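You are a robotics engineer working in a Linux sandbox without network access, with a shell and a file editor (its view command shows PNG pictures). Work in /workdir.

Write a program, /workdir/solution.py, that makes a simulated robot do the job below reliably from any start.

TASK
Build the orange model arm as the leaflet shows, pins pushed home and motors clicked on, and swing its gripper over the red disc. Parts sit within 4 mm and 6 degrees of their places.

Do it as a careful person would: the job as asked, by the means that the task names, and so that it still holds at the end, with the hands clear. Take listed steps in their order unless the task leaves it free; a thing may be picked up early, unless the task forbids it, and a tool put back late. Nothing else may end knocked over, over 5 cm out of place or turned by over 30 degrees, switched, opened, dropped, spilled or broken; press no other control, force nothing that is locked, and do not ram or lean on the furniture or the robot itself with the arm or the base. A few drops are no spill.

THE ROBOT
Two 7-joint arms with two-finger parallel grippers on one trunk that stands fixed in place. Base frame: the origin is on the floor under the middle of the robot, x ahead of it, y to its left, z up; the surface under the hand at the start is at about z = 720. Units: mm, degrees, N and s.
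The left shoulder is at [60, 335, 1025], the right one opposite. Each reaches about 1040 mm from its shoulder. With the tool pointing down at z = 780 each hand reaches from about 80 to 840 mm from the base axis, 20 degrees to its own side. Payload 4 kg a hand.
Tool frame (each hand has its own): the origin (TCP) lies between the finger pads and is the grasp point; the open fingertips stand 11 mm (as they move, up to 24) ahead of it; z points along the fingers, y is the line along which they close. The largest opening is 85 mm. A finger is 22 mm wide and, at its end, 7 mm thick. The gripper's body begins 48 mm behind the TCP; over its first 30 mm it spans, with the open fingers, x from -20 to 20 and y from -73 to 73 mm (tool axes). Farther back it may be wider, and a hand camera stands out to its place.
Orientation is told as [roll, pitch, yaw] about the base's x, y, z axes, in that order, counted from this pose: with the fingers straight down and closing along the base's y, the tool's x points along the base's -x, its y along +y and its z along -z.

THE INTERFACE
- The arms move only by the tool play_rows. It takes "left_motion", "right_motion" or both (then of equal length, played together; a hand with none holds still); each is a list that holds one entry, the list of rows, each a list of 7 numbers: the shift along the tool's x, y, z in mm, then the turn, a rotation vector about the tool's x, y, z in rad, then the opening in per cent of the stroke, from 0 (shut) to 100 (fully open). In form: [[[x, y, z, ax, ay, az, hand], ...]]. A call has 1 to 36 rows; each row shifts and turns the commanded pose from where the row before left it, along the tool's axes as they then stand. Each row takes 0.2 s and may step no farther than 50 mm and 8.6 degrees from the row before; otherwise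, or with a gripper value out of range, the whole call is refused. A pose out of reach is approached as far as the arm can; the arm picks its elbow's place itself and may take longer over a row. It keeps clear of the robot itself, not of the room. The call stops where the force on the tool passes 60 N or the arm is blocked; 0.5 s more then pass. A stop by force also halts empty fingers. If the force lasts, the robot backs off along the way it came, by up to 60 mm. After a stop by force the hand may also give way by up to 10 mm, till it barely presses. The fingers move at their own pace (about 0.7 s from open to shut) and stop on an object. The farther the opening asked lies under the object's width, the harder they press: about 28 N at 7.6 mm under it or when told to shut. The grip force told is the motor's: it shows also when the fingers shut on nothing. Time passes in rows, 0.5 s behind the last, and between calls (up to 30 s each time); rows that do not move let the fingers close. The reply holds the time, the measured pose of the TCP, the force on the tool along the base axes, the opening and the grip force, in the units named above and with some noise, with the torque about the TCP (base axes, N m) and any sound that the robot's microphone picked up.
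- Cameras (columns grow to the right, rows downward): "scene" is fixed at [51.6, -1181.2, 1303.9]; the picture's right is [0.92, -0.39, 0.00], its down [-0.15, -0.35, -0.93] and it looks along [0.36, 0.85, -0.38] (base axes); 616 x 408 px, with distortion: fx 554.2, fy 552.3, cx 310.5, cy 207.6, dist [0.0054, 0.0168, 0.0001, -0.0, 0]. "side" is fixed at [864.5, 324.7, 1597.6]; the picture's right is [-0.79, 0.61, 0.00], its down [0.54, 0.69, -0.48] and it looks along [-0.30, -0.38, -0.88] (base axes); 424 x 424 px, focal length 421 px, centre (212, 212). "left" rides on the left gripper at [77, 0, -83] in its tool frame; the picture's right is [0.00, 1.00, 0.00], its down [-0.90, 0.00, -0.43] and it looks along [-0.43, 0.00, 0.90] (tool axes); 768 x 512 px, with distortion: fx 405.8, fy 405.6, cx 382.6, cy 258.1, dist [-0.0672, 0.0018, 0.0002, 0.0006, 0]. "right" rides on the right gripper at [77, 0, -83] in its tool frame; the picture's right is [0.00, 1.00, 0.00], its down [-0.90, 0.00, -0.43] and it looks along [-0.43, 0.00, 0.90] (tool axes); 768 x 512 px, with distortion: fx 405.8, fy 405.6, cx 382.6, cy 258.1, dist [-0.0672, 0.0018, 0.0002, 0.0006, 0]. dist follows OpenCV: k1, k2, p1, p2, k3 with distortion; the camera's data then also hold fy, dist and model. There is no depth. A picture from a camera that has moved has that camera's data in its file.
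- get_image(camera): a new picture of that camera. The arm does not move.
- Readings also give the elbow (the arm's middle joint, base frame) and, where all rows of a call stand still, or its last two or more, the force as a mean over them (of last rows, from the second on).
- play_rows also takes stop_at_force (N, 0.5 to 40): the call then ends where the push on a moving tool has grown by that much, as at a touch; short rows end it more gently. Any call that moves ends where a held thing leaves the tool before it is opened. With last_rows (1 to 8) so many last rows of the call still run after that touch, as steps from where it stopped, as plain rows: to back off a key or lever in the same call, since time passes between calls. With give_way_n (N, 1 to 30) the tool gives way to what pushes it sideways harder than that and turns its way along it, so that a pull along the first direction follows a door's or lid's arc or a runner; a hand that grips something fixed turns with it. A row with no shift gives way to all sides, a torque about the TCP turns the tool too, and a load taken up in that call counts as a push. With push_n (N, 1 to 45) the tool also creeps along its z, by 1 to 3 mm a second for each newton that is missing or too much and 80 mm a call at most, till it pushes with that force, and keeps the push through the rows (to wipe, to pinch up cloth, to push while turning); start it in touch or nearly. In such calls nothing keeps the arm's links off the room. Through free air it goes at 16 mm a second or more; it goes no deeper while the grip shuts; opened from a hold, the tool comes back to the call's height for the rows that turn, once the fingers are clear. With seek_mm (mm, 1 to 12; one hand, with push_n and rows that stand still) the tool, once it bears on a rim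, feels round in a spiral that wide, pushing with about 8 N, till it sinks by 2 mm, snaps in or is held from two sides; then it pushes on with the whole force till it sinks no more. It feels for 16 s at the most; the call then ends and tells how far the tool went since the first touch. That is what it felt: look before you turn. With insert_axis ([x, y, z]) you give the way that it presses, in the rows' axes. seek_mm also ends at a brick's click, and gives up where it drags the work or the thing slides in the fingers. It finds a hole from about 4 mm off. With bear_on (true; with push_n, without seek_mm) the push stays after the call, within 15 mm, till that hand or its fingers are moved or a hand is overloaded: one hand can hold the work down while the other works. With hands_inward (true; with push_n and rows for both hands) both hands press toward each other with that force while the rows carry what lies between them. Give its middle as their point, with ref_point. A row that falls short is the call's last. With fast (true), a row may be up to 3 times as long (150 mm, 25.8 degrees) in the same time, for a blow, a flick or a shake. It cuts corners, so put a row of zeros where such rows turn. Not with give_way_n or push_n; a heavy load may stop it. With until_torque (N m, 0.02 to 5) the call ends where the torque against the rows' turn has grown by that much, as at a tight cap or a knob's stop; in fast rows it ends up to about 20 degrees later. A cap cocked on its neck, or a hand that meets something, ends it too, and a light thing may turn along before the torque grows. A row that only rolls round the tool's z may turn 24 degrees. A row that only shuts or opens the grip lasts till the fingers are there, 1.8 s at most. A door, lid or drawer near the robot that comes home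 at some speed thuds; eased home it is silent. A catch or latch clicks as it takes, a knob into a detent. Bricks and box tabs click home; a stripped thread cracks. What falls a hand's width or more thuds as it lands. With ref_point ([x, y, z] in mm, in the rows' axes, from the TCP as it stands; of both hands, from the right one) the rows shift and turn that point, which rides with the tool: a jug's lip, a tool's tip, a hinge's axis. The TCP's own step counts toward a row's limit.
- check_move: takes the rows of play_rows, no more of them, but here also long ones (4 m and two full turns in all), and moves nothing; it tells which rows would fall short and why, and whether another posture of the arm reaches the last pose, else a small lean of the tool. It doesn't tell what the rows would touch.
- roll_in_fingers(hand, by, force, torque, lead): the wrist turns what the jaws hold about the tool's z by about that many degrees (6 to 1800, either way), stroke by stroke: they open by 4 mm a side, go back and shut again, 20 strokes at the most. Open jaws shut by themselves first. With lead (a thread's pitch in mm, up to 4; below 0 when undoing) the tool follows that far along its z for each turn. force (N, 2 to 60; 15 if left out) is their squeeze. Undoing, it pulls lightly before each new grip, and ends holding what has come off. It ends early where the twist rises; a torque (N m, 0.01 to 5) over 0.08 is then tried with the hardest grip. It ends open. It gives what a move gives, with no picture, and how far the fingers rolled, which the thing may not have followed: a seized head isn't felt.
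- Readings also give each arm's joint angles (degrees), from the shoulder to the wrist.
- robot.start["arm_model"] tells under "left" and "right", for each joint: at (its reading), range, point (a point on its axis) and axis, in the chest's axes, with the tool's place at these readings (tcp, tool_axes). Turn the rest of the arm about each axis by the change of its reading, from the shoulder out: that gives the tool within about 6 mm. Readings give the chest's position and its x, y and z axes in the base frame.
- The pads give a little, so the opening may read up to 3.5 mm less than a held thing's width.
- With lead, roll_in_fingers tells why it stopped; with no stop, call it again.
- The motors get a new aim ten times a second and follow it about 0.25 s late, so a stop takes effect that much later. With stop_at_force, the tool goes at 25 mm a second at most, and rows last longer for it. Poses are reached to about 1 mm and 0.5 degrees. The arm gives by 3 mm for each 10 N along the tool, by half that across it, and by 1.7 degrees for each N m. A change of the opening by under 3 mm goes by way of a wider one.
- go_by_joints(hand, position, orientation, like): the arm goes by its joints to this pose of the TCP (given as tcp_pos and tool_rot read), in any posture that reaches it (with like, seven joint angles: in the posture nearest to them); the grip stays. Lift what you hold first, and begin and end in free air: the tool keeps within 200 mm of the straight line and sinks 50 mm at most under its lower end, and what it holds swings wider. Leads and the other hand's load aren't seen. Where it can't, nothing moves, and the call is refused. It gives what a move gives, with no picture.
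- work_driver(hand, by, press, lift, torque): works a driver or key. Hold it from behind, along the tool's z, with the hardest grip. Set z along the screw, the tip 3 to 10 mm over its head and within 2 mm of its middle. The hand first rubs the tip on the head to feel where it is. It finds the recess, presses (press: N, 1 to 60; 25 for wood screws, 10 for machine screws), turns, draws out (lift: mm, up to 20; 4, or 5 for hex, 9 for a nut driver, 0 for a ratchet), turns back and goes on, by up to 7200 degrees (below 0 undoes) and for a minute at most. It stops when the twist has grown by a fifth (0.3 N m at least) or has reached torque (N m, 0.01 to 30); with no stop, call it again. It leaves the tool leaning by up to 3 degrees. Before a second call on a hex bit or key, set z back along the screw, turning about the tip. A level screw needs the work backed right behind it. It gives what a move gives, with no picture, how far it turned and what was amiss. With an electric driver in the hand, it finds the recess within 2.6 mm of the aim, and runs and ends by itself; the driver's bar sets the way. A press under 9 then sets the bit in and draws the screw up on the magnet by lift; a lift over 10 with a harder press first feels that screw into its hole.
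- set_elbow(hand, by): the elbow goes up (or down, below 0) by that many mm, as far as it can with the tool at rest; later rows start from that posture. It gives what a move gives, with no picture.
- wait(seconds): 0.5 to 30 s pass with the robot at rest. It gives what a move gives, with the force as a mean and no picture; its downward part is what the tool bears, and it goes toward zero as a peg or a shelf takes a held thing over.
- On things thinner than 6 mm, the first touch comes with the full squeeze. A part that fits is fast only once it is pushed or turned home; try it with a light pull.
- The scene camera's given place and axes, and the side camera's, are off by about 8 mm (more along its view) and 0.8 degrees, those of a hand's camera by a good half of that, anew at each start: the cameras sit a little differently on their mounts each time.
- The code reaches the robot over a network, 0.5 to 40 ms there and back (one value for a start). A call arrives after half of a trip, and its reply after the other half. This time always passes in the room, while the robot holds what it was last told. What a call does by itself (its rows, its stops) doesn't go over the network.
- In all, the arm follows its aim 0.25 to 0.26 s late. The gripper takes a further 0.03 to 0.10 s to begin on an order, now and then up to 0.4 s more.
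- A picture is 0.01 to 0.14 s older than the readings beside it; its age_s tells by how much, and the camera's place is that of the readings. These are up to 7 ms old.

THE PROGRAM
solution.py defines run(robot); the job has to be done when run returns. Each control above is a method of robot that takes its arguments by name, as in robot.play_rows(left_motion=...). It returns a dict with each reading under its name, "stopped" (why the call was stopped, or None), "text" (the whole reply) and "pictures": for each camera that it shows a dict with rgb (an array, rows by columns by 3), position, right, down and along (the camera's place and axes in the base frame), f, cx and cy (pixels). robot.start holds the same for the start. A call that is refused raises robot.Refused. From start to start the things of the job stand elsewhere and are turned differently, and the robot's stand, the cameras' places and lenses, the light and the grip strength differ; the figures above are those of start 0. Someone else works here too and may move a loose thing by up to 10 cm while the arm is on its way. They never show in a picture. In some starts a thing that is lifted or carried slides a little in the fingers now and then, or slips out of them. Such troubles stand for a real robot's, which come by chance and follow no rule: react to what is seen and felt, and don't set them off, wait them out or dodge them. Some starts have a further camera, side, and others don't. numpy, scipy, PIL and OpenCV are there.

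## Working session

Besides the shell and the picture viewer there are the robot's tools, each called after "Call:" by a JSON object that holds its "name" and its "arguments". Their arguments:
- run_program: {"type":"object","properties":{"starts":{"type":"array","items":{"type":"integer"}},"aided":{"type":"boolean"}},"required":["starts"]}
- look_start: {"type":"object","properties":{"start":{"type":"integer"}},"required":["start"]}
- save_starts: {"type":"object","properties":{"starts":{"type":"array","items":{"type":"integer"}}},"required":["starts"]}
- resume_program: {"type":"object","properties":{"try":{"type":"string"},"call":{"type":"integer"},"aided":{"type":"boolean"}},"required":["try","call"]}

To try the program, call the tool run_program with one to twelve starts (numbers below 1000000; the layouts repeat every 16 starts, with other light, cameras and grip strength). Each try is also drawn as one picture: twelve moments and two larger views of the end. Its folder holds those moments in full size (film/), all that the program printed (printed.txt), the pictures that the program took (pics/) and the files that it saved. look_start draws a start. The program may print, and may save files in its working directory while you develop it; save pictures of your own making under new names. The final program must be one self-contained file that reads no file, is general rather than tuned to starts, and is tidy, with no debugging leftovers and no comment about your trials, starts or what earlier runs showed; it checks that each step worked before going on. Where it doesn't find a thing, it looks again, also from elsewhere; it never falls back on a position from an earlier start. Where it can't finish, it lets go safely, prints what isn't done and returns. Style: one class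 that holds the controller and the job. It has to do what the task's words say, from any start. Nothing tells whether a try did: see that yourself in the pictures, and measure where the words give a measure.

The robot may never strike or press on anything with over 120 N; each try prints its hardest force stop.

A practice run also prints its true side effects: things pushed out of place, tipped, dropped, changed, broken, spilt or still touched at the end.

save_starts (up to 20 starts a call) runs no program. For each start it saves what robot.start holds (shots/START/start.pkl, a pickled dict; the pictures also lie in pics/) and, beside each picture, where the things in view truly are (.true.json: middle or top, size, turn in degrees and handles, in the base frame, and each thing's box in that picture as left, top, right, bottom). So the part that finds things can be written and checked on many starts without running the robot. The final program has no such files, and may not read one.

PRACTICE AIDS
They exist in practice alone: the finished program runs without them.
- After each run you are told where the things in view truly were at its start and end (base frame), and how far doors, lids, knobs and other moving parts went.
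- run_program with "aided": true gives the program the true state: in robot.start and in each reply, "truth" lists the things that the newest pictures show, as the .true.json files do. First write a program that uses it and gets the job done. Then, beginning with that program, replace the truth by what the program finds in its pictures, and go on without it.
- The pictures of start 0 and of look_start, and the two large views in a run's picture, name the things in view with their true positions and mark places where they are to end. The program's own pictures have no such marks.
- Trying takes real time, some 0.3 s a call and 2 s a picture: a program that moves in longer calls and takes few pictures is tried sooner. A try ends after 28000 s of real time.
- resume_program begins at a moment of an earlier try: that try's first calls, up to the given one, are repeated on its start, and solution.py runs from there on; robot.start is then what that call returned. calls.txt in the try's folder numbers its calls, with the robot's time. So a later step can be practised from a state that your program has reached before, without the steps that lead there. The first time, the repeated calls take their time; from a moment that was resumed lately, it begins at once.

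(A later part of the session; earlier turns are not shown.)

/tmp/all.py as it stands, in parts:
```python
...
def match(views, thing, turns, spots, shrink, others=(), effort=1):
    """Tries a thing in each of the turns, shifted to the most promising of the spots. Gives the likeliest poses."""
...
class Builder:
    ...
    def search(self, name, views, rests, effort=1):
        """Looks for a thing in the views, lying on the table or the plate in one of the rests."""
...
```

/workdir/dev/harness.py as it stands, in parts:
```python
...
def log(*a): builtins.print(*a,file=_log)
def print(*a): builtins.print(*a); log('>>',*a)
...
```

Call:
{"name": "run_program", "arguments": {"starts": [0,1,2,3,4,5,6,7,9,12,13,14]}}

```text
start 0: the program ran to its end; ended at 998 s after 600 calls; force stops 0; side effects: none; picture: runs/023_start0/film.png
truly, at the start (base frame, mm): disc post middle [402.0, -77.0, 754.0], turned -27.0 degrees; disc cradle middle [429.0, -250.0, 730.0], turned 20.0 degrees; model disc middle [586.0, -274.0, 729.0], turned -32.0 degrees; arm pedestal middle [382.0, 0.0, 743.0], turned -17.0 degrees; arm turret middle [437.0, 197.0, 748.0], turned -50.0 degrees; lower arm middle [829.0, 142.0, 734.0], turned 159.0 degrees; joint pin middle [666.0, 215.0, 740.0], turned -90.0 degrees; forearm middle [690.0, -289.0, 742.0], turned -104.0 degrees; joint pin middle [665.0, 145.0, 739.0], turned -90.0 degrees; model gripper middle [711.0, -93.0, 760.0], turned 111.0 degrees; cable conduit middle [476.0, -407.0, 743.0], turned -37.0 degrees; model motor middle [451.0, 17.0, 735.0], turned 142.0 degrees; model motor middle [507.0, -258.0, 735.0], turned -147.0 degrees; green plug middle [550.0, -518.0, 728.0], turned -90.0 degrees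; green lead middle [443.0, -555.0, 723.0]; model arm leaflet middle [898.0, -174.0, 853.0], turned -90.0 degrees
truly, at the end (base frame, mm): disc post middle [576.0, -135.0, 764.0], turned -39.0 degrees; disc cradle middle [576.0, -135.0, 800.0], turned 128.0 degrees; model disc middle [577.0, -135.0, 813.0], turned 92.0 degrees; arm pedestal middle [576.0, 10.0, 753.0], turned 31.0 degrees; arm turret middle [577.0, 19.0, 782.0], turned -94.0 degrees; lower arm middle [576.0, 13.0, 847.0], turned -92.0 degrees; joint pin middle [567.0, 6.0, 797.0], turned -95.0 degrees; forearm middle [576.0, -37.0, 907.0], turned -90.0 degrees; joint pin middle [568.0, 21.0, 898.0], turned -86.0 degrees; model gripper middle [576.0, -135.0, 889.0], turned -90.0 degrees; cable conduit middle [576.0, -58.0, 934.0], turned -91.0 degrees; model motor middle [579.0, 42.0, 793.0], turned 102.0 degrees; model motor middle [577.0, 20.0, 936.0], turned 39.0 degrees; green lead middle [443.0, -555.0, 723.0]; green plug middle [550.0, -518.0, 728.0], turned -90.0 degrees; green plug middle [550.0, -592.0, 728.0], turned -90.0 degrees
DROP post 4 13 [ 551. -126.  827.]
The post slipped out of the fingers.
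DROP cradle 7 25 [ 478. -211.  854.]
The cradle slipped out of the fingers.
DROP black motor 9 16 [591.  41. 847.]
The black motor slipped out of the fingers.
DROP elbow pin 5 24 [599. 170. 905.]
The elbow pin slipped out of the fingers.
The arm is built, and its gripper hangs over the disc.
built 13 real 2007 robot 1558

start 1: the program ran to its end; ended at 1019 s after 580 calls; force stops 0; side effects: none; picture: runs/023_start1/film.png
truly, at the start (base frame, mm): disc post middle [700.0, -406.0, 754.0], turned 8.0 degrees; disc cradle middle [620.0, -450.0, 730.0], turned 62.0 degrees; model disc middle [740.0, -310.0, 729.0], turned -52.0 degrees; arm pedestal middle [488.0, -2.0, 743.0], turned 36.0 degrees; arm turret middle [799.0, -30.0, 748.0], turned 16.0 degrees; lower arm middle [862.0, 136.0, 734.0], turned 21.0 degrees; joint pin middle [766.0, 165.0, 740.0], turned -90.0 degrees; forearm middle [828.0, -333.0, 742.0], turned -93.0 degrees; joint pin middle [765.0, 95.0, 739.0], turned -90.0 degrees; model gripper middle [742.0, 221.0, 760.0], turned -154.0 degrees; cable conduit middle [527.0, -182.0, 743.0], turned -161.0 degrees; model motor middle [529.0, 129.0, 735.0], turned -153.0 degrees; model motor middle [606.0, 109.0, 735.0], turned -100.0 degrees
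truly, at the end (base frame, mm): disc post middle [676.0, -185.0, 764.0], turned 7.0 degrees; disc cradle middle [676.0, -185.0, 800.0], turned -145.0 degrees; model disc middle [740.0, -350.0, 729.0], turned 37.0 degrees; arm pedestal middle [676.0, -40.0, 753.0], turned -167.0 degrees; arm turret middle [680.0, -32.0, 782.0], turned -116.0 degrees; lower arm middle [862.0, 136.0, 734.0], turned 21.0 degrees; joint pin middle [766.0, 165.0, 740.0], turned -90.0 degrees; forearm middle [606.0, -360.0, 742.0], turned -46.0 degrees; joint pin middle [765.0, 95.0, 739.0], turned -90.0 degrees; model gripper middle [742.0, 221.0, 760.0], turned -154.0 degrees; cable conduit middle [527.0, -182.0, 743.0], turned -161.0 degrees; model motor middle [690.0, -11.0, 793.0], turned -179.0 degrees; model motor middle [606.0, 109.0, 735.0], turned -100.0 degrees; green lead middle [543.0, -605.0, 723.0]; green plug middle [650.0, -568.0, 728.0], turned -90.0 degrees; planet gear middle [656.0, 610.0, 736.0], turned -90.0 degrees
DROP post 4 37 [ 697. -376.  832.]
The post slipped out of the fingers.
DROP turret 1 30 [797. -31. 875.]
The turret slipped out of the fingers.
DROP disc 5 45 [ 735. -299.  866.]
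The disc slipped out of the fingers.
Stopped: the disc would not go on.
Not done: the disc; the lower arm; the shoulder pin; the forearm; the blue motor; the elbow pin; the conduit; the gripper; the swing over the disc.
built 5 real 2128 robot 1443

start 2: the program ran to its end; ended at 1678 s after 752 calls; force stops 0; side effects: none; picture: runs/023_start2/film.png
truly, at the start (base frame, mm): disc post middle [469.0, -101.0, 754.0], turned 162.0 degrees; disc cradle middle [389.0, -407.0, 730.0], turned 103.0 degrees; model disc middle [501.0, -508.0, 729.0], turned -94.0 degrees; arm pedestal middle [469.0, 30.0, 743.0], turned 79.0 degrees; arm turret middle [469.0, 150.0, 748.0], turned -31.0 degrees; lower arm middle [624.0, 188.0, 734.0], turned 70.0 degrees; joint pin middle [666.0, 115.0, 740.0], turned -90.0 degrees; forearm middle [692.0, -451.0, 742.0], turned 6.0 degrees; joint pin middle [665.0, 45.0, 739.0], turned -90.0 degrees; model gripper middle [383.0, 122.0, 760.0], turned -4.0 degrees; cable conduit middle [409.0, -149.0, 743.0], turned 179.0 degrees; model motor middle [424.0, -40.0, 735.0], turned 94.0 degrees; model motor middle [603.0, 128.0, 735.0], turned 15.0 degrees; planet gear middle [556.0, 560.0, 736.0], turned -90.0 degrees
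truly, at the end (base frame, mm): disc post middle [576.0, -235.0, 764.0], turned 124.0 degrees; disc cradle middle [576.0, -235.0, 800.0], turned 0.0 degrees; model disc middle [576.0, -234.0, 813.0], turned -152.0 degrees; arm pedestal middle [576.0, -90.0, 753.0], turned 153.0 degrees; arm turret middle [580.0, -82.0, 782.0], turned -117.0 degrees; lower arm middle [578.0, -87.0, 847.0], turned 63.0 degrees; joint pin middle [567.0, -90.0, 797.0], turned -123.0 degrees; forearm middle [416.0, -10.0, 742.0], turned -120.0 degrees; joint pin middle [665.0, 45.0, 739.0], turned -90.0 degrees; model gripper middle [383.0, 122.0, 760.0], turned -4.0 degrees; cable conduit middle [409.0, -149.0, 743.0], turned 179.0 degrees; model motor middle [591.0, -61.0, 793.0], turned -53.0 degrees; model motor middle [445.0, 40.0, 771.0], turned 101.0 degrees; green plug middle [550.0, -618.0, 728.0], turned -90.0 degrees; green lead middle [443.0, -655.0, 723.0]; green plug middle [550.0, -692.0, 728.0], turned -90.0 degrees
DROP turret 1 52 [480. 144. 890.]
The turret slipped out of the fingers.
DROP cradle 29 47 [ 526. -281.  855.]
The cradle slipped out of the fingers.
DROP disc 23 39 [ 556. -309.  864.]
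The disc slipped out of the fingers.
Stopped: the blue motor was not found.
Not done: the forearm; the blue motor; the elbow pin; the conduit; the gripper; the swing over the disc.
built 8 real 3136 robot 2115

start 3: the program ran to its end; ended at 1058 s after 639 calls; force stops 0; side effects: none; picture: runs/023_start3/film.png
truly, at the start (base frame, mm): disc post middle [584.0, -266.0, 754.0], turned -67.0 degrees; disc cradle middle [567.0, -177.0, 730.0], turned -33.0 degrees; model disc middle [471.0, -104.0, 729.0], turned -122.0 degrees; arm pedestal middle [392.0, 157.0, 743.0], turned 0.0 degrees; arm turret middle [414.0, 352.0, 748.0], turned -6.0 degrees; lower arm middle [470.0, 75.0, 734.0], turned -177.0 degrees; joint pin middle [665.0, 315.0, 740.0], turned -90.0 degrees; forearm middle [683.0, 60.0, 742.0], turned 98.0 degrees; joint pin middle [665.0, 245.0, 739.0], turned -90.0 degrees; model gripper middle [500.0, 165.0, 760.0], turned -60.0 degrees; cable conduit middle [595.0, -338.0, 743.0], turned -35.0 degrees; model motor middle [481.0, 241.0, 735.0], turned 46.0 degrees; model motor middle [478.0, -180.0, 735.0], turned -168.0 degrees; green plug middle [550.0, -418.0, 728.0], turned -90.0 degrees; green lead middle [443.0, -455.0, 723.0]; green plug middle [550.0, -492.0, 728.0], turned -90.0 degrees
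truly, at the end (base frame, mm): disc post middle [576.0, -35.0, 764.0], turned 112.0 degrees; disc cradle middle [577.0, -34.0, 800.0], turned -140.0 degrees; model disc middle [576.0, -34.0, 813.0], turned 26.0 degrees; arm pedestal middle [576.0, 110.0, 753.0], turned -88.0 degrees; arm turret middle [577.0, 118.0, 782.0], turned -94.0 degrees; lower arm middle [576.0, 113.0, 847.0], turned 88.0 degrees; joint pin middle [567.0, 106.0, 797.0], turned -96.0 degrees; forearm middle [577.0, 63.0, 907.0], turned -90.0 degrees; joint pin middle [568.0, 120.0, 897.0], turned -71.0 degrees; model gripper middle [577.0, -36.0, 889.0], turned 90.0 degrees; cable conduit middle [576.0, 41.0, 934.0], turned 90.0 degrees; model motor middle [578.0, 142.0, 793.0], turned 119.0 degrees; model motor middle [577.0, 120.0, 936.0], turned -4.0 degrees; green lead middle [443.0, -455.0, 723.0]; yellow lead middle [443.0, -590.0, 723.0]; green plug middle [550.0, -492.0, 728.0], turned -90.0 degrees
DROP cradle 7 47 [ 568. -158.  854.]
The cradle slipped out of the fingers.
DROP black motor 25 42 [564. 164. 877.]
The black motor slipped out of the fingers.
DROP lower arm 4 42 [468.  60. 890.]
The lower arm slipped out of the fingers.
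DROP gripper 13 26 [461. 263. 841.]
The gripper slipped out of the fingers.
The arm is built, and its gripper hangs over the disc.
built 13 real 2011 robot 1543

start 4: the program ran to its end; ended at 310 s after 148 calls; force stops 0; side effects: none; picture: runs/023_start4/film.png
truly, at the start (base frame, mm): disc post middle [707.0, -39.0, 754.0], turned -15.0 degrees; disc cradle middle [463.0, -346.0, 730.0], turned -86.0 degrees; model disc middle [425.0, -214.0, 729.0], turned 166.0 degrees; arm pedestal middle [389.0, 211.0, 743.0], turned -95.0 degrees; arm turret middle [488.0, 151.0, 748.0], turned -12.0 degrees; lower arm middle [490.0, -34.0, 734.0], turned 3.0 degrees; joint pin middle [666.0, 215.0, 740.0], turned -90.0 degrees; forearm middle [692.0, -195.0, 742.0], turned -117.0 degrees; joint pin middle [665.0, 145.0, 739.0], turned -90.0 degrees; model gripper middle [712.0, 52.0, 760.0], turned -11.0 degrees; cable conduit middle [403.0, -62.0, 743.0], turned 49.0 degrees; model motor middle [427.0, 27.0, 735.0], turned 79.0 degrees; model motor middle [556.0, -231.0, 735.0], turned -30.0 degrees; green plug middle [550.0, -518.0, 728.0], turned -90.0 degrees; model arm leaflet middle [901.0, -20.0, 853.0], turned -90.0 degrees
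truly, at the end (base frame, mm): disc post middle [576.0, -135.0, 764.0], turned -92.0 degrees; disc cradle middle [463.0, -346.0, 730.0], turned -86.0 degrees; model disc middle [425.0, -214.0, 729.0], turned 166.0 degrees; arm pedestal middle [576.0, 10.0, 753.0], turned -22.0 degrees; arm turret middle [496.0, 168.0, 750.0], turned -11.0 degrees; lower arm middle [490.0, -34.0, 734.0], turned 3.0 degrees; joint pin middle [555.0, -348.0, 731.0], turned 41.0 degrees; forearm middle [692.0, -195.0, 742.0], turned -117.0 degrees; joint pin middle [665.0, 145.0, 739.0], turned -90.0 degrees; model gripper middle [712.0, 52.0, 760.0], turned -11.0 degrees; cable conduit middle [403.0, -62.0, 743.0], turned 49.0 degrees; model motor middle [427.0, 27.0, 735.0], turned 79.0 degrees; model motor middle [556.0, -231.0, 735.0], turned -30.0 degrees; green lead middle [443.0, -555.0, 723.0]; green plug middle [550.0, -518.0, 728.0], turned -90.0 degrees; green plug middle [550.0, -592.0, 728.0], turned -90.0 degrees
DROP turret 3 49 [503. 145. 889.]
The turret slipped out of the fingers.
Stopped: there is no room for the hand at the turret.
Not done: the turret; the cradle; the black motor; the disc; the lower arm; the shoulder pin; the forearm; the blue motor; the elbow pin; the conduit; the gripper; the swing over the disc.
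built 2 real 660 robot 387

start 5: the program ran to its end; ended at 544 s after 294 calls; force stops 0; side effects: none; picture: runs/023_start5/film.png
truly, at the start (base frame, mm): disc post middle [513.0, -90.0, 754.0], turned 50.0 degrees; disc cradle middle [756.0, -154.0, 730.0], turned 8.0 degrees; model disc middle [488.0, -312.0, 729.0], turned 111.0 degrees; arm pedestal middle [516.0, 114.0, 743.0], turned 54.0 degrees; arm turret middle [495.0, -8.0, 748.0], turned 11.0 degrees; lower arm middle [774.0, -9.0, 734.0], turned -142.0 degrees; joint pin middle [716.0, 215.0, 740.0], turned -90.0 degrees; forearm middle [679.0, -335.0, 742.0], turned 76.0 degrees; joint pin middle [715.0, 145.0, 739.0], turned -90.0 degrees; model gripper middle [492.0, 189.0, 760.0], turned -21.0 degrees; cable conduit middle [597.0, -281.0, 743.0], turned 79.0 degrees; model motor middle [510.0, 298.0, 735.0], turned 20.0 degrees; model motor middle [490.0, -244.0, 735.0], turned 163.0 degrees
truly, at the end (base frame, mm): disc post middle [626.0, -135.0, 764.0], turned -128.0 degrees; disc cradle middle [626.0, -135.0, 800.0], turned 28.0 degrees; model disc middle [625.0, -136.0, 813.0], turned 108.0 degrees; arm pedestal middle [626.0, 10.0, 753.0], turned 43.0 degrees; arm turret middle [630.0, 18.0, 782.0], turned -116.0 degrees; lower arm middle [628.0, 13.0, 848.0], turned 64.0 degrees; joint pin middle [678.0, 107.0, 744.0], turned 64.0 degrees; forearm middle [679.0, -335.0, 742.0], turned 76.0 degrees; joint pin middle [666.0, 151.0, 731.0], turned -83.0 degrees; model gripper middle [492.0, 189.0, 760.0], turned -21.0 degrees; cable conduit middle [597.0, -281.0, 743.0], turned 79.0 degrees; model motor middle [640.0, 39.0, 793.0], turned -97.0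 degrees; model motor middle [490.0, -244.0, 735.0], turned 163.0 degrees; green lead middle [493.0, -555.0, 723.0]; green plug middle [600.0, -518.0, 728.0], turned -90.0 degrees; green plug middle [600.0, -592.0, 728.0], turned -90.0 degrees
DROP pedestal 3 12 [598.  36. 808.]
The pedestal slipped out of the fingers.
DROP shoulder pin 7 21 [602. 116. 874.]
The shoulder pin slipped out of the fingers.
Stopped: there is no room for the hand at the elbow pin.
Not done: the shoulder pin; the forearm; the blue motor; the elbow pin; the conduit; the gripper; the swing over the disc.
built 7 real 1148 robot 816

start 6: the program ran to its end; ended at 785 s after 481 calls; force stops 0; side effects: none; picture: runs/023_start6/film.png
truly, at the start (base frame, mm): disc post middle [428.0, -20.0, 754.0], turned -83.0 degrees; disc cradle middle [452.0, -190.0, 730.0], turned -41.0 degrees; model disc middle [531.0, -346.0, 729.0], turned -24.0 degrees; arm pedestal middle [756.0, 61.0, 743.0], turned -60.0 degrees; arm turret middle [497.0, 230.0, 748.0], turned 98.0 degrees; lower arm middle [497.0, 48.0, 734.0], turned -109.0 degrees; joint pin middle [715.0, 265.0, 740.0], turned -90.0 degrees; forearm middle [749.0, -187.0, 742.0], turned -79.0 degrees; joint pin middle [715.0, 195.0, 739.0], turned -90.0 degrees; model gripper middle [558.0, 333.0, 760.0], turned 33.0 degrees; cable conduit middle [650.0, -356.0, 743.0], turned 62.0 degrees; model motor middle [454.0, 17.0, 735.0], turned -2.0 degrees; model motor middle [454.0, -87.0, 735.0], turned -78.0 degrees
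truly, at the end (base frame, mm): disc post middle [626.0, -85.0, 764.0], turned -57.0 degrees; disc cradle middle [626.0, -84.0, 800.0], turned 158.0 degrees; model disc middle [626.0, -84.0, 813.0], turned -139.0 degrees; arm pedestal middle [626.0, 60.0, 753.0], turned -92.0 degrees; arm turret middle [629.0, 68.0, 782.0], turned -115.0 degrees; lower arm middle [627.0, 64.0, 848.0], turned 65.0 degrees; joint pin middle [615.0, 60.0, 797.0], turned -112.0 degrees; forearm middle [606.0, 19.0, 908.0], turned -115.0 degrees; joint pin middle [622.0, 75.0, 897.0], turned -116.0 degrees; model gripper middle [558.0, 333.0, 760.0], turned 33.0 degrees; cable conduit middle [482.0, -234.0, 728.0], turned 175.0 degrees; model motor middle [639.0, 90.0, 793.0], turned -11.0 degrees; model motor middle [630.0, 72.0, 936.0], turned 26.0 degrees; green lead middle [493.0, -505.0, 723.0]; yellow lead middle [493.0, -640.0, 723.0]; green plug middle [600.0, -542.0, 728.0], turned -90.0 degrees
DROP pedestal 2 13 [703.  64. 807.]
The pedestal slipped out of the fingers.
DROP turret 3 35 [495. 242. 915.]
The turret slipped out of the fingers.
DROP cradle 8 23 [ 532. -141.  855.]
The cradle slipped out of the fingers.
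DROP conduit 12 23 [ 613. -107.  999.]
The conduit slipped out of the fingers.
Stopped: there is no room for the hand at the conduit.
Not done: the conduit; the gripper; the swing over the disc.
built 11 real 1517 robot 1190

start 7: the program ran to its end; ended at 844 s after 457 calls; force stops 0; side effects: none; picture: runs/023_start7/film.png
truly, at the start (base frame, mm): disc post middle [636.0, -260.0, 754.0], turned -152.0 degrees; disc cradle middle [604.0, -377.0, 730.0], turned 47.0 degrees; model disc middle [501.0, -332.0, 729.0], turned 95.0 degrees; arm pedestal middle [416.0, 77.0, 743.0], turned 103.0 degrees; arm turret middle [455.0, 291.0, 748.0], turned -177.0 degrees; lower arm middle [765.0, 213.0, 734.0], turned 44.0 degrees; joint pin middle [666.0, 215.0, 740.0], turned -90.0 degrees; forearm middle [724.0, -230.0, 742.0], turned -104.0 degrees; joint pin middle [665.0, 145.0, 739.0], turned -90.0 degrees; model gripper middle [552.0, 306.0, 760.0], turned 151.0 degrees; cable conduit middle [414.0, -81.0, 743.0], turned 1.0 degrees; model motor middle [729.0, 31.0, 735.0], turned -92.0 degrees; model motor middle [685.0, 38.0, 735.0], turned 1.0 degrees; model arm leaflet middle [892.0, -104.0, 853.0], turned -88.0 degrees
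truly, at the end (base frame, mm): disc post middle [576.0, -135.0, 764.0], turned 128.0 degrees; disc cradle middle [577.0, -135.0, 800.0], turned -99.0 degrees; model disc middle [576.0, -134.0, 813.0], turned 85.0 degrees; arm pedestal middle [576.0, 10.0, 753.0], turned -118.0 degrees; arm turret middle [579.0, 18.0, 782.0], turned -115.0 degrees; lower arm middle [577.0, 14.0, 848.0], turned -116.0 degrees; joint pin middle [566.0, 12.0, 796.0], turned -115.0 degrees; forearm middle [555.0, -29.0, 909.0], turned -117.0 degrees; joint pin middle [597.0, 129.0, 731.0], turned -21.0 degrees; model gripper middle [552.0, 306.0, 760.0], turned 151.0 degrees; cable conduit middle [414.0, -81.0, 743.0], turned 1.0 degrees; model motor middle [589.0, 40.0, 793.0], turned -168.0 degrees; model motor middle [581.0, 23.0, 936.0], turned 138.0 degrees; green lead middle [443.0, -555.0, 723.0]; green plug middle [550.0, -518.0, 728.0], turned -90.0 degrees; green plug middle [550.0, -592.0, 728.0], turned -90.0 degrees
DROP pedestal 4 11 [576.  10. 808.]
The pedestal slipped out of the fingers.
DROP turret 7 21 [516. 133. 891.]
The turret slipped out of the fingers.
DROP lower arm 0 24 [763. 217. 835.]
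The lower arm slipped out of the fingers.
DROP elbow pin 1 25 [673. 214. 844.]
The elbow pin slipped out of the fingers.
Stopped: there is no room for the hand at the elbow pin.
Not done: the elbow pin; the conduit; the gripper; the swing over the disc.
built 10 real 1630 robot 1186

start 9: the program ran to its end; ended at 1193 s after 538 calls; force stops 0; side effects: none; picture: runs/023_start9/film.png
truly, at the start (base frame, mm): disc post middle [668.0, -337.0, 754.0], turned -128.0 degrees; disc cradle middle [766.0, -380.0, 730.0], turned 58.0 degrees; model disc middle [494.0, -297.0, 729.0], turned -124.0 degrees; arm pedestal middle [455.0, 204.0, 743.0], turned 32.0 degrees; arm turret middle [395.0, 306.0, 748.0], turned 8.0 degrees; lower arm middle [692.0, 41.0, 735.0], turned 76.0 degrees; joint pin middle [666.0, 215.0, 740.0], turned -90.0 degrees; forearm middle [683.0, -132.0, 742.0], turned -109.0 degrees; joint pin middle [665.0, 145.0, 739.0], turned -90.0 degrees; model gripper middle [688.0, 279.0, 760.0], turned 76.0 degrees; cable conduit middle [422.0, -213.0, 743.0], turned 175.0 degrees; model motor middle [474.0, -50.0, 735.0], turned -150.0 degrees; model motor middle [465.0, 84.0, 735.0], turned -121.0 degrees; planet gear middle [556.0, 660.0, 736.0], turned -90.0 degrees; model arm leaflet middle [902.0, -98.0, 853.0], turned -96.0 degrees; planet gear middle [646.0, 660.0, 736.0], turned -68.0 degrees
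truly, at the end (base frame, mm): disc post middle [576.0, -135.0, 764.0], turned 166.0 degrees; disc cradle middle [445.0, 194.0, 743.0], turned 90.0 degrees; model disc middle [494.0, -297.0, 729.0], turned -124.0 degrees; arm pedestal middle [576.0, 10.0, 753.0], turned -74.0 degrees; arm turret middle [579.0, 18.0, 782.0], turned -115.0 degrees; lower arm middle [692.0, 41.0, 735.0], turned 76.0 degrees; joint pin middle [666.0, 215.0, 740.0], turned -90.0 degrees; forearm middle [683.0, -132.0, 742.0], turned -109.0 degrees; joint pin middle [665.0, 145.0, 739.0], turned -90.0 degrees; model gripper middle [688.0, 279.0, 760.0], turned 76.0 degrees; cable conduit middle [422.0, -213.0, 743.0], turned 175.0 degrees; model motor middle [474.0, -50.0, 735.0], turned -150.0 degrees; model motor middle [465.0, 84.0, 735.0], turned -121.0 degrees; green lead middle [443.0, -555.0, 723.0]; green plug middle [550.0, -518.0, 728.0], turned -90.0 degrees; green plug middle [550.0, -592.0, 728.0], turned -90.0 degrees
DROP pedestal 0 53 [455. 205. 837.]
The pedestal slipped out of the fingers.
DROP post 10 43 [ 641. -279.  832.]
The post slipped out of the fingers.
DROP cradle 2 19 [ 765. -385.  857.]
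The cradle slipped out of the fingers.
Stopped: the cradle would not go on.
Not done: the cradle; the black motor; the disc; the lower arm; the shoulder pin; the forearm; the blue motor; the elbow pin; the conduit; the gripper; the swing over the disc.
built 3 real 2468 robot 2004

start 12: the program ran to its end; ended at 1244 s after 742 calls; force stops 0; side effects: none; picture: runs/023_start12/film.png
truly, at the start (base frame, mm): disc post middle [761.0, -360.0, 754.0], turned 30.0 degrees; disc cradle middle [555.0, -343.0, 730.0], turned 65.0 degrees; model disc middle [674.0, -424.0, 729.0], turned -32.0 degrees; arm pedestal middle [501.0, -36.0, 743.0], turned -64.0 degrees; arm turret middle [464.0, 247.0, 748.0], turned -163.0 degrees; lower arm middle [800.0, 34.0, 734.0], turned -11.0 degrees; joint pin middle [716.0, 215.0, 740.0], turned -90.0 degrees; forearm middle [750.0, -158.0, 742.0], turned -125.0 degrees; joint pin middle [715.0, 145.0, 739.0], turned -90.0 degrees; model gripper middle [583.0, 310.0, 760.0], turned 156.0 degrees; cable conduit middle [454.0, 95.0, 743.0], turned -130.0 degrees; model motor middle [429.0, -81.0, 735.0], turned -12.0 degrees; model motor middle [508.0, -167.0, 735.0], turned 93.0 degrees
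truly, at the end (base frame, mm): disc post middle [626.0, -135.0, 764.0], turned -93.0 degrees; disc cradle middle [626.0, -135.0, 800.0], turned -79.0 degrees; model disc middle [624.0, -135.0, 819.0], turned 53.0 degrees; arm pedestal middle [626.0, 10.0, 753.0], turned 107.0 degrees; arm turret middle [627.0, 18.0, 782.0], turned -94.0 degrees; lower arm middle [626.0, 13.0, 847.0], turned -92.0 degrees; joint pin middle [617.0, 6.0, 796.0], turned -95.0 degrees; forearm middle [626.0, -37.0, 907.0], turned -91.0 degrees; joint pin middle [618.0, 20.0, 897.0], turned -73.0 degrees; model gripper middle [625.0, -136.0, 889.0], turned 89.0 degrees; cable conduit middle [625.0, -59.0, 934.0], turned -90.0 degrees; model motor middle [628.0, 42.0, 793.0], turned -167.0 degrees; model motor middle [626.0, 20.0, 936.0], turned -161.0 degrees; green lead middle [493.0, -555.0, 723.0]; green plug middle [600.0, -518.0, 728.0], turned -90.0 degrees; green plug middle [600.0, -592.0, 728.0], turned -90.0 degrees
The turret slipped out of the fingers.
DROP disc 12 41 [ 659. -331.  863.]
The disc slipped out of the fingers.
DROP lower arm 4 22 [760.  28. 895.]
The lower arm slipped out of the fingers.
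DROP blue motor 16 50 [ 541. -111.  996.]
The blue motor slipped out of the fingers.
DROP elbow pin 6 21 [619. 126. 903.]
The elbow pin slipped out of the fingers.
The arm is built, and its gripper hangs over the disc.
built 13 real 2436 robot 1855

start 13: the program ran to its end; ended at 1307 s after 519 calls; force stops 0; side effects: none; picture: runs/023_start13/film.png
truly, at the start (base frame, mm): disc post middle [436.0, 29.0, 754.0], turned -60.0 degrees; disc cradle middle [518.0, -332.0, 730.0], turned 136.0 degrees; model disc middle [418.0, -378.0, 729.0], turned 123.0 degrees; arm pedestal middle [458.0, 261.0, 743.0], turned -126.0 degrees; arm turret middle [848.0, 237.0, 748.0], turned 139.0 degrees; lower arm middle [600.0, 188.0, 738.0], turned 110.0 degrees; joint pin middle [716.0, 215.0, 740.0], turned -90.0 degrees; forearm middle [721.0, -257.0, 742.0], turned -92.0 degrees; joint pin middle [715.0, 145.0, 739.0], turned -90.0 degrees; model gripper middle [476.0, -49.0, 760.0], turned -97.0 degrees; cable conduit middle [607.0, 84.0, 743.0], turned -175.0 degrees; model motor middle [741.0, -82.0, 735.0], turned -142.0 degrees; model motor middle [551.0, -227.0, 735.0], turned -29.0 degrees
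truly, at the end (base frame, mm): disc post middle [626.0, -134.0, 764.0], turned 173.0 degrees; disc cradle middle [626.0, -134.0, 800.0], turned 1.0 degrees; model disc middle [418.0, -378.0, 729.0], turned 123.0 degrees; arm pedestal middle [626.0, 10.0, 753.0], turned 131.0 degrees; arm turret middle [630.0, 18.0, 782.0], turned -115.0 degrees; lower arm middle [600.0, 188.0, 738.0], turned 110.0 degrees; joint pin middle [716.0, 215.0, 740.0], turned -90.0 degrees; forearm middle [721.0, -257.0, 742.0], turned -92.0 degrees; joint pin middle [715.0, 145.0, 739.0], turned -90.0 degrees; model gripper middle [476.0, -49.0, 760.0], turned -97.0 degrees; cable conduit middle [512.0, 104.0, 743.0], turned -140.0 degrees; model motor middle [496.0, -159.0, 732.0], turned -180.0 degrees; model motor middle [551.0, -227.0, 735.0], turned -29.0 degrees; green lead middle [493.0, -555.0, 723.0]; green plug middle [600.0, -518.0, 728.0], turned -90.0 degrees; green plug middle [600.0, -592.0, 728.0], turned -90.0 degrees
DROP turret 29 49 [641.  82. 886.]
The turret slipped out of the fingers.
DROP black motor 1 17 [741. -86. 875.]
The black motor slipped out of the fingers.
Stopped: the black motor would not go on.
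Not done: the black motor; the disc; the lower arm; the shoulder pin; the forearm; the blue motor; the elbow pin; the conduit; the gripper; the swing over the disc.
built 4 real 2587 robot 1504

start 14: the program ran to its end; ended at 1093 s after 648 calls; force stops 0; side effects: none; picture: runs/023_start14/film.png
truly, at the start (base frame, mm): disc post middle [619.0, -202.0, 754.0], turned 72.0 degrees; disc cradle middle [625.0, -386.0, 730.0], turned -179.0 degrees; model disc middle [549.0, -302.0, 729.0], turned -117.0 degrees; arm pedestal middle [443.0, 84.0, 743.0], turned 163.0 degrees; arm turret middle [470.0, 279.0, 748.0], turned 85.0 degrees; lower arm middle [838.0, 311.0, 734.0], turned -98.0 degrees; joint pin middle [716.0, 265.0, 740.0], turned -90.0 degrees; forearm middle [777.0, -249.0, 742.0], turned 63.0 degrees; joint pin middle [715.0, 195.0, 739.0], turned -90.0 degrees; model gripper middle [742.0, -5.0, 760.0], turned -7.0 degrees; cable conduit middle [486.0, -41.0, 743.0], turned -179.0 degrees; model motor middle [518.0, 185.0, 735.0], turned -22.0 degrees; model motor middle [451.0, -280.0, 735.0], turned 109.0 degrees; green plug middle [600.0, -468.0, 728.0], turned -90.0 degrees; green lead middle [493.0, -505.0, 723.0]; green plug middle [600.0, -542.0, 728.0], turned -90.0 degrees
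truly, at the end (base frame, mm): disc post middle [626.0, -85.0, 764.0], turned -37.0 degrees; disc cradle middle [626.0, -84.0, 800.0], turned -153.0 degrees; model disc middle [627.0, -84.0, 813.0], turned -11.0 degrees; arm pedestal middle [626.0, 60.0, 753.0], turned 69.0 degrees; arm turret middle [627.0, 68.0, 782.0], turned -93.0 degrees; lower arm middle [627.0, 63.0, 847.0], turned -92.0 degrees; joint pin middle [618.0, 55.0, 797.0], turned -99.0 degrees; forearm middle [627.0, 13.0, 907.0], turned -90.0 degrees; joint pin middle [618.0, 70.0, 898.0], turned -92.0 degrees; model gripper middle [627.0, -86.0, 889.0], turned 90.0 degrees; cable conduit middle [627.0, -9.0, 934.0], turned -90.0 degrees; model motor middle [629.0, 92.0, 793.0], turned -179.0 degrees; model motor middle [627.0, 70.0, 936.0], turned -73.0 degrees; green lead middle [493.0, -505.0, 723.0]; yellow lead middle [493.0, -640.0, 723.0]; green plug middle [600.0, -542.0, 728.0], turned -90.0 degrees
DROP pedestal 22 36 [587.  65. 809.]
The pedestal slipped out of the fingers.
DROP turret 7 35 [504. 240. 888.]
The turret slipped out of the fingers.
DROP cradle 9 18 [ 626. -123.  855.]
The cradle slipped out of the fingers.
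DROP shoulder pin 3 19 [665. 236. 876.]
The shoulder pin slipped out of the fingers.
The blue motor slipped out of the fingers.
The arm is built, and its gripper hangs over the disc.
built 13 real 1987 robot 1617
```

```bash
cd /workdir && cat > dev/hl.py <<'E'
# high-level log: hl.py RUN from [to]
import sys,re
run=sys.argv[1]; a=int(sys.argv[2]); z=int(sys.argv[3]) if len(sys.argv)>3 else 10**6
n=0
for l in open(f'/workdir/runs/{run}/log.txt'):
    m=re.search(r'@(\d+)\s*$',l) or re.match(r'\s*#(\d+)',l)
    if m: n=int(m[1])
    if not a<=n<=z: continue
    s=l.strip()
    if s.startswith(('#','pic','refine','follow','=follow','look_at','=look_at','=assemble','line_up','=line_up','=insert','check:','=lose','=move_aside','=make_room','=lay_down','=check_seat','seat')):
        if not(s.startswith('#') and ('stopped' in s or 'heard' in s)): continue
        l=re.sub(r' J \[.*','',l); l=re.sub(r"\{'stop_at_force': (\d+)\}",r'sf\1',l); l=re.sub(r'stopped in row.*','STOP',l)
    l=re.sub(r'\{grip=\{.*?square=<[^>]*>\}','{',l); l=re.sub(r'\s+',' ',l.strip()); l=re.sub(r'\[ ','[',l); l=re.sub(r'(\d)\.\d\b',r'\1',l)
    print(l[:int(sys.argv[4]) if len(sys.argv)>4 else 150])
E
grep -n "DROP" runs/023_start1/log.txt; python3 dev/hl.py 023_start1 280 | awk '/DROP disc/{f=1} f' | head -70
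```

```text
134:>> DROP post 4 37 [ 697. -376.  832.]
261:>> DROP turret 1 30 [797. -31. 875.]
584:>> DROP disc 5 45 [ 735. -299.  866.]
```

```bash
cd /workdir && python3 dev/hl.py 023_start1 0 | awk '/DROP disc/{f=1} f' | head -90
```

```text
>> DROP disc 5 45 [735. -299. 866.]
#278 538s/9 r 36 [681, -195, 864] [0, -0, -80] F [-1, -0, -0] w 0 35 heard: thud
>> The disc slipped out of the fingers.
assemble( disc ) @278
find( disc ) @278
recognise( disc [v282r] ) = {pose=<[740 -349 738] [180. -0. 177]> score=0.91 share=1.00} cpu 1
recognise( disc [v282r v285r] ) = {pose=<[740 -349 738] [180. -0. -179]> score=0.87 share=1.41} cpu 1
=find None cpu 4
assemble( disc ) @285
plan_passing( disc left ) = None cpu 0
plan_passing( disc right ) = None cpu 0
plan( disc <[676 -185 802] [-0 -0 -90. ]> ) = None cpu 11
plan( disc <[676 -185 802] [-0 -0 -90. ]> ) = None cpu 0
move_aside( disc ) @285
make_room( disc <[740 -349 738] [180. -0. 177]> [] ) @285
move_aside( forearm [disc] ) @285
take( right forearm { pose=<[826 -275 752] [164. 0. 86]> opening=52 hover=70.00 cost=1.25 twin=<[0. 0. 0.] [0. 0. 0.]>} ) @285
=take True cpu 0
lay_down( right ) @296
assemble( disc ) @304
plan_passing( disc left ) = None cpu 0
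plan_passing( disc right ) = None cpu 0
plan( disc <[676 -185 802] [-0 -0 -90. ]> ) = None cpu 21
plan( disc <[676 -185 802] [-0 -0 -90. ]> ) = None cpu 0
move_aside( disc ) @304
make_room( disc <[740 -349 738] [180. -0. 177]> [] ) @304
move_aside( forearm [disc] ) @304
take( right forearm { pose=<[565 -323 750] [-180. -0. 135.]> opening=52 hover=70.00 cost=0.00 twin=<[0. 0. 0.] [0. 0. 0.]>} ) @304
=take True cpu 0
lay_down( right ) @315
assemble( disc ) @323
plan_passing( disc left ) = None cpu 0
plan_passing( disc right ) = None cpu 0
plan( disc <[676 -185 802] [-0 -0 -90. ]> ) = None cpu 18
plan( disc <[676 -185 802] [-0 -0 -90. ]> ) = None cpu 0
move_aside( disc ) @323
make_room( disc <[740 -349 738] [180. -0. 177]> [] ) @323
move_aside( forearm [disc] ) @323
take( right forearm { pose=<[564 -317 750] [-180. -0. 135]> opening=52 hover=70.00 cost=0.00 twin=<[0. 0. 0.] [0. 0. 0.]>} ) @323
=take True cpu 0
lay_down( right ) @332
#336 642s/6 r 7 sf4 [566, -320, 749] [-0, 0, -44] F [-0, 1, -2] w 31 44 STOP
assemble( disc ) @340
plan_passing( disc left ) = None cpu 0
plan_passing( disc right ) = None cpu 0
plan( disc <[676 -185 802] [-0 -0 -90. ]> ) = None cpu 7
plan( disc <[676 -185 802] [-0 -0 -90. ]> ) = None cpu 0
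move_aside( disc ) @340
make_room( disc <[740 -349 738] [180. -0. 177]> [] ) @340
move_aside( forearm [disc] ) @340
take( right forearm { pose=<[565 -320. 750] [-180. -0. 135]> opening=52 hover=70.00 cost=0.00 twin=<[0. 0. 0.] [0. 0. 0.]>} ) @340
=take True cpu 0
lay_down( right ) @351
#355 670s/4 r 7 sf4 [565, -317, 750] [0, -0, -45] F [-0, 0, 0] w 31 45 STOP
assemble( disc ) @359
plan_passing( disc left ) = None cpu 0
plan_passing( disc right ) = None cpu 0
plan( disc <[676 -185 802] [-0 -0 -90. ]> ) = None cpu 7
plan( disc <[676 -185 802] [-0 -0 -90. ]> ) = None cpu 0
move_aside( disc ) @359
make_room( disc <[740 -349 738] [180. -0. 177]> [] ) @359
move_aside( forearm [disc] ) @359
take( right forearm { pose=<[565 -318 750] [-180. -0. 135]> opening=52 hover=70.00 cost=0.00 twin=<[0. 0. 0.] [0. 0. 0.]>} ) @359
=take True cpu 0
lay_down( right ) @369
assemble( disc ) @377
plan_passing( disc left ) = None cpu 0
plan_passing( disc right ) = None cpu 0
plan( disc <[676 -185 802] [-0 -0 -90. ]> ) = None cpu 16
plan( disc <[676 -185 802] [-0 -0 -90. ]> ) = None cpu 0
move_aside( disc ) @377
make_room( disc <[740 -349 738] [180. -0. 177]> [] ) @377
move_aside( forearm [disc] ) @377
take( right forearm { pose=<[566 -320 750] [-180. -0. 135]> opening=52 hover=70.00 cost=0.00 twin=<[0. 0. 0.] [0. 0. 0.]>} ) @377
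=take True cpu 0
lay_down( right ) @386
#390 726s/3 r 7 sf4 [565, -319, 750] [1, -0, -45] F [1, -0, -1] w 32 44 STOP
assemble( disc ) @394
plan_passing( disc left ) = None cpu 0
plan_passing( disc right ) = None cpu 0
plan( disc <[676 -185 802] [-0 -0 -90. ]> ) = None cpu 11
plan( disc <[676 -185 802] [-0 -0 -90. ]> ) = None cpu 0
move_aside( disc ) @394
make_room( disc <[740 -349 738] [180. -0. 177]> [] ) @394
move_aside( forearm [disc] ) @394
take( right forearm { pose=<[566 -319 750] [-180. -0. 134]> opening=52 hover=70.00 cost=0.00 twin=<[0. 0. 0.] [0. 0. 0.]>} ) @394
=take True cpu 0
lay_down( right ) @405
#409 755s/4 r 7 sf4 [566, -318, 750] [-0, 0, -46] F [-0, 0, -2] w 31 44 STOP
assemble( disc ) @413
```

```bash
cd /workdir && echo ---2; python3 dev/hl.py 023_start2 0 9999 130| awk '/assemble\( forearm/{f=1} f' | head -60; echo ---4; python3 dev/hl.py 023_start4 0 9999 130 | awk '/DROP turret/{f=1} f' | head -24
```

```text
---2
assemble( forearm ) @533
plan( forearm <[581 -81 885] [-0 0 -116]> ) = {hand=right pick={ pose=<[508 -377. 749] [-180. -0. -180.]> opening=52 hover=70.00 c
take( right forearm { pose=<[508 -377. 749] [-180. -0. -180.]> opening=52 hover=70.00 cost=0.00 twin=<[0. 0. 0.] [0. 0. 0.]>} ) @5
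=take True cpu 0
insert( forearm right { pose=<[581 -81 915. ] [-179 -1 63]> opening=52 hover=70.00 cost=1.30 twin=<[0. 0. 0.] [0. 0. 0.]>} ) @546
push_in( forearm right <[580 -82 914] [-179 -0 63]> [0. 0. -1.] ) @558
=push_in 0.21 cpu 0
check_seat( forearm ) @563
assemble( blue motor ) @563
plan( blue motor <[580 -80 916] [-0. -1 -116]> ) = {hand=left pick={ pose=<[607. 128 755] [-180. 15. 1]> opening=44 hover=70.00 co
take( left blue motor { pose=<[607. 128 755] [-180. 15. 1]> opening=44 hover=70.00 cost=0.26 twin=<[0. 0. 0.] [0. 0. 180.]>} ) @56
=take True cpu 0
insert( blue motor left { pose=<[580 -75 952] [-178 15 93]> opening=44 hover=70.00 cost=1.23 twin=<[0. 0. 0.] [0. 0. 30.]>} ) @577
push_in( blue motor left <[582 -76 953] [-178 15 93]> [-0. -0. -1.] ) @585
#586 1084s/2 l 3 sf6 [583, -77, 963] [-1, -15, -87] F [0, 0, 0] w 23 25 STOP
#589 1087s/2 l 6 sf6 [583, -76, 964] [-1, -15, -86] F [-0, 0, 0] w 23 24 STOP
#590 1090s/5 l 3 {'push_n': 14, 'seek_mm': 4, 'insert_axis': [0.25, 0, 0.97]} [582, -76, 956] [-0, -15, -86] F [-0, 0.57, 5] w 23 
=push_in 3.18 cpu 0
assemble( blue motor ) @591
insert( blue motor left { pose=<[582 -76 953] [-178 15 93]> opening=44 hover=70.00 cost=1.26 twin=<[0. 0. 0.] [0. 0. 30.]>} ) @591
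assemble( blue motor ) @600
insert( blue motor left { pose=<[582 -76 953] [-178 15 93]> opening=44 hover=70.00 cost=1.09 twin=<[0. 0. 0.] [0. 0. 30.]>} ) @600
assemble( blue motor ) @608
insert( blue motor left { pose=<[582 -75 952] [-178 15 93]> opening=44 hover=70.00 cost=1.17 twin=<[0. 0. 0.] [0. 0. 30.]>} ) @608
lose( forearm ) @616
assemble( forearm ) @616
lay_down( left ) @616
#620 1133s/1 l 7 sf4 [444, 42, 790] [0, -13, -90] F [-0, 0, 1] w 23 25 STOP
lose( blue motor ) @624
assemble( forearm ) @624
find( forearm ) @624
recognise( forearm [v630r] ) = {pose=<[444 40. 719] [-0 1. -120]> score=0.71 share=0.83} cpu 1
recognise( forearm [v630r v633r] ) = {pose=<[444 39 719] [-0 0 -120. ]> score=0.75 share=1.30} cpu 3
=find None cpu 8
assemble( forearm ) @633
find( blue motor ) @633
recognise( blue motor [v637r] ) = {pose=<[541 -196 730] [-0 -5 -1]> score=0.33 share=1.00} cpu 4
recognise( blue motor [v637r v643l] ) = {pose=<[631 -44 738] [-4 83 171. ]> score=0.44 share=1.00} cpu 6
recognise( blue motor [v637r v643l v646l] ) = {pose=<[632 -43 738. ] [0 87 -179]> score=0.40 share=1.37} cpu 6
recognise( blue motor [v646l v649l] ) = {pose=<[537 -184. 741] [-3 90. -96]> score=0.72 share=0.54} cpu 4
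recognise( blue motor [v646l v649l v655r] ) = {pose=<[601 -65 741] [15 90. 101]> score=0.43 share=1.04} cpu 6
recognise( blue motor [v655r v661l] ) = {pose=<[514 -273 740] [6 79 4]> score=0.40 share=1.06} cpu 5
recognise( blue motor [v655r v661l v666r] ) = {pose=<[548 -46 757] [-178 -1 -178]> score=0.37 share=1.34} cpu 6
recognise( blue motor [v666r v669r] ) = {pose=<[558 -207 742] [3 89 141]> score=0.46 share=1.00} cpu 5
recognise( blue motor [v666r v669r v673r] ) = {pose=<[432 144 731] [170 90. 86]> score=0.46 share=0.96} cpu 3
recognise( blue motor [v673r v679l] ) = {pose=<[608 -41 741] [173 90. 173]> score=0.41 share=1.05} cpu 4
recognise( blue motor [v673r v679l v682l] ) = {pose=<[608 -41 741] [173 90. 173]> score=0.41 share=1.05} cpu 6
recognise( blue motor [v682l v687r] ) = {pose=<[643 -275 738] [0 75 -178]> score=0.37 share=1.00} cpu 3
recognise( blue motor [v682l v687r v690r] ) = {pose=<[520 -277 741] [159 90. 159]> score=0.37 share=1.00} cpu 3
recognise( blue motor [v690r v694r] ) = {pose=<[529 -120. 741] [-156 90. 113]> score=0.37 share=0.61} cpu 4
recognise( blue motor [v690r v694r v697r] ) = {pose=<[529 -120. 741] [-156 90. 113]> score=0.37 share=0.61} cpu 4
recognise( blue motor [v697r v700r] ) = {pose=<[638 -282 741] [-178 90. 0. ]> score=0.39 share=1.00} cpu 3
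recognise( blue motor [v697r v700r v703r] ) = {pose=<[526 -283 741] [-174 90. -84]> score=0.25 share=1.41} cpu 4
recognise( blue motor [v703r v708l] ) = {pose=<[543 -45. 741] [-179. 83 2]> score=0.43 share=1.00} cpu 4
recognise( blue motor [v703r v708l v711l] ) = {pose=<[595 -50 741] [-4 88. -4]> score=0.30 share=0.98} cpu 5
recognise( blue motor [v711l v716r] ) = {pose=<[418 61 719] [0. 0. -0]> score=0.54 share=0.45} cpu 4
recognise( blue motor [v711l v716r v719r] ) = {pose=<[604 -66 740] [-14 86 84]> score=0.34 share=1.15} cpu 7
recognise( blue motor [v719r v724l] ) = {pose=<[540 -41 742] [128 89 -50]> score=0.35 share=1.12} cpu 5
recognise( blue motor [v724l v729r] ) = {pose=<[573 -26 721] [1 -1 -1]> score=0.40 share=1.00} cpu 5
recognise( blue motor [v724l v729r v734l] ) = {pose=<[638 -276 740] [-7 85 172]> score=0.39 share=1.00} cpu 7
---4
>> DROP turret 3 49 [503. 145. 889.]
#106 186s/9 l 36 [565, 27, 889] [0, -0, -149] F [-0, -0, -0] w 0 23 heard: thud
>> The turret slipped out of the fingers.
assemble( turret ) @106
find( turret ) @106
recognise( turret [v110l] ) = {pose=<[505 160 755] [-111 0. -4]> score=0.26 share=1.00} cpu 13
recognise( turret [v110l v114l] ) = {pose=<[508 142 748] [132 78 -150. ]> score=0.25 share=1.35} cpu 14
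recognise( turret [v110l v114l v117l] ) = {pose=<[522 192 752] [-98. -13 164]> score=0.34 share=1.68} cpu 52
=find None cpu 106
assemble( turret ) @117
plan_passing( turret left ) = None cpu 0
plan_passing( turret right ) = None cpu 0
plan( turret <[575 11 752] [-0. 0. -115.]> ) = None cpu 1
plan( turret <[575 11 752] [-0. 0. -115.]> ) = None cpu 0
move_aside( turret ) @117
make_room( turret <[509 194. 747] [90 15 -11]> [] ) @117
move_aside( shoulder pin [turret] ) @117
take( left shoulder pin { pose=<[650 215 748] [-179 -4 -179]> opening=35 hover=70.00 cost=2.91 twin=<[0. 0. 0.] [0. 0. 90.]>} ) @1
=take True cpu 0
lay_down( left ) @129
lose( shoulder pin ) @137
assemble( turret ) @137
find( shoulder pin ) @137
recognise( shoulder pin [v143r] ) = {pose=<[559 -354 730] [-19 90. 113]> score=0.74 share=1.00} cpu 3
```

```bash
cd /workdir && python3 dev/lg.py 023_start2 546 600 | cut -c1-200 | sed 's/ J \[.*//' | grep -v "follow(\|=follow\|follow_load"
```

```text
   refine forearm 0.80 0.53 <[509.7 -377.6 744.8] [0.1 -0.9 0.3]> d [0.3 -0. 0.2] [-0.1 -0.7 -0.2]
 insert( forearm right {<[581.4 -81.8 915. ] [-179.6 -1.4 63.4]> opening=52 hover=70.00 cost=1.30} ) @546
  line_up( forearm right ) @548
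   look_at( [581.4 -81.9 921.2] 230 ) @549
   =look_at [v553l] cpu 0.4
    refine forearm 0.80 1.03 <[580.8 -82.8 941.5] [0.1 1.4 -116.4]> d [-0.8 0.2 -0.3] [0.4 0.5 -0. ]
    refine lower arm 0.77 1.13 <[577.9 -87.7 846.9] [-0.2 0.4 -116.7]> d [0.7 0.1 -0.6] [0.3 -0.3 0.1]
  =line_up True cpu 0.9
  push_in( forearm right <[580.7 -82.5 914.7] [-179.5 -0.6 63.6]> [0. 0. -1.] ) @558
  =push_in 0.21 cpu 0.0
  check_seat( forearm ) @563
    refine lower arm 0.00 0.00 <[577.9 -87.7 846.9] [-0.2 0.4 -116.7]> d [0. 0. 0.] [-0. -0. -0.]
   refine forearm 0.81 0.95 <[580.2 -81.5 880.9] [-0. -1.8 -116.4]> d [0.2 -0.8 -3.7] [0.2 -2.3 0.3]
assemble( blue motor ) @563
 plan( blue motor <[580.7 -80.5 916.8] [-0. -1.8 -116.4]> ) = {hand=left pick= {<[607. 128.4 755.8] [-180. 15. 1.1]> opening=44 hover=70.00 cost=0.26} cost=2.65} cpu 6.1
 take( left blue motor {<[607. 128.4 755.8] [-180. 15. 1.1]> opening=44 hover=70.00 cost=0.26} ) @563
  refine blue motor 0.92 1.00 <[603.3 128.1 719.4] [0. -0. 2.3]> d [0.9 -0.2 -0. ] [0. -0. 1.2]
   refine blue motor 0.78 0.88 <[601.6 127.4 744.1] [0.1 -0.6 -177.5]> d [-0.5 0.4 0.6] [0.5 -0.6 0.1]
 insert( blue motor left {<[580.9 -75.7 952.6] [-178.5 15.9 93.9]> opening=44 hover=70.00 cost=1.23} ) @577
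  line_up( blue motor left ) @579
    refine blue motor 0.73 0.86 <[580.2 -79.9 956.1] [-0.9 -1.7 -86.3]> d [-0.4 0.1 0.5] [0. -0.4 0. ]
    refine forearm 0.53 0.96 <[581.1 -82.1 881.2] [1.2 -1.6 -116.6]> d [0.1 1. 0.3] [1.2 0.2 -0.2]
    refine forearm 0.58 0.96 <[581.6 -81.1 882. ] [-0.4 -1.6 -116.8]> d [0.4 -1.6 1.1] [-0.4 0.2 -0.4]
    refine forearm 0.16 1.02 <[578.5 -78.4 880.3] [-0.2 -2.5 -103.3]> d [0.4 0.3 -0.6] [-0.2 -0.6 -0.4]
  =line_up True cpu 1.7
  push_in( blue motor left <[582.6 -76.3 953.3] [-178.3 15.2 93.5]> [-0. -0. -1.] ) @585
   #586 1084s/2.4 l 3 {f6} [583.5,-77.2,963.3] [-1.7,-15.4,-87.0] F [0.0,0.5,0.2] w 23.5 25.1 stopped in row 3 (left hand): the force on the tool changed by as much as was asked; the commanded pose no
   #589 1087s/2.6 l 6 {f6} [583.5,-76.0,964.6] [-1.4,-15.6,-86.7] F [-0.2,0.5,0.3] w 23.5 24.8 stopped in row 4 (left hand): the force on the tool changed by as much as was asked; the commanded pose n
   #590 1090s/5.8 l 3 {'push_n': 14,'seek_mm': 4,'insert_axis': [0.25,0.0,0.97]} [582.8,-76.4,956.5] [-0.9,-15.3,-86.9] F [-0.4,0.57,5.5] w 23.5 24.3 the left tool went since the first touch: [0.2,-0.
  =push_in 3.18 cpu 0.0
assemble( blue motor ) @591
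 insert( blue motor left {<[582.6 -76.3 953.3] [-178.3 15.2 93.5]> opening=44 hover=70.00 cost=1.26} ) @591
  line_up( blue motor left ) @593
   look_at( [582.6 -79.9 936.5] 230 ) @594
   =look_at [v598r] cpu 0.3
    refine blue motor 0.74 0.91 <[582.5 -78.3 955.2] [-1.6 -1.1 -87. ]> d [-0.1 -0.5 -0.5] [-0.6 -0.1 -0. ]
    refine forearm 0.11 1.15 <[582.5 -81.2 882.8] [-0.4 -1.1 -117.8]> d [-0.2 0.8 0.8] [-0.1 0.5 -1. ]
    refine forearm 0.13 1.13 <[580.2 -76.9 883.4] [-1.2 -0.7 -107.7]> d [-0.4 -0.2 1.5] [-0.8 0.9 0.1]
    refine forearm 0.13 1.14 <[582.1 -76.3 883. ] [-0.8 -1. -103.5]> d [-0.7 -0.6 1. ] [-0.4 0.6 -0.1]
  =line_up False cpu 1.3
assemble( blue motor ) @600
 insert( blue motor left {<[582.7 -76.5 953.9] [-178.9 15.1 93.3]> opening=44 hover=70.00 cost=1.09} ) @600
```

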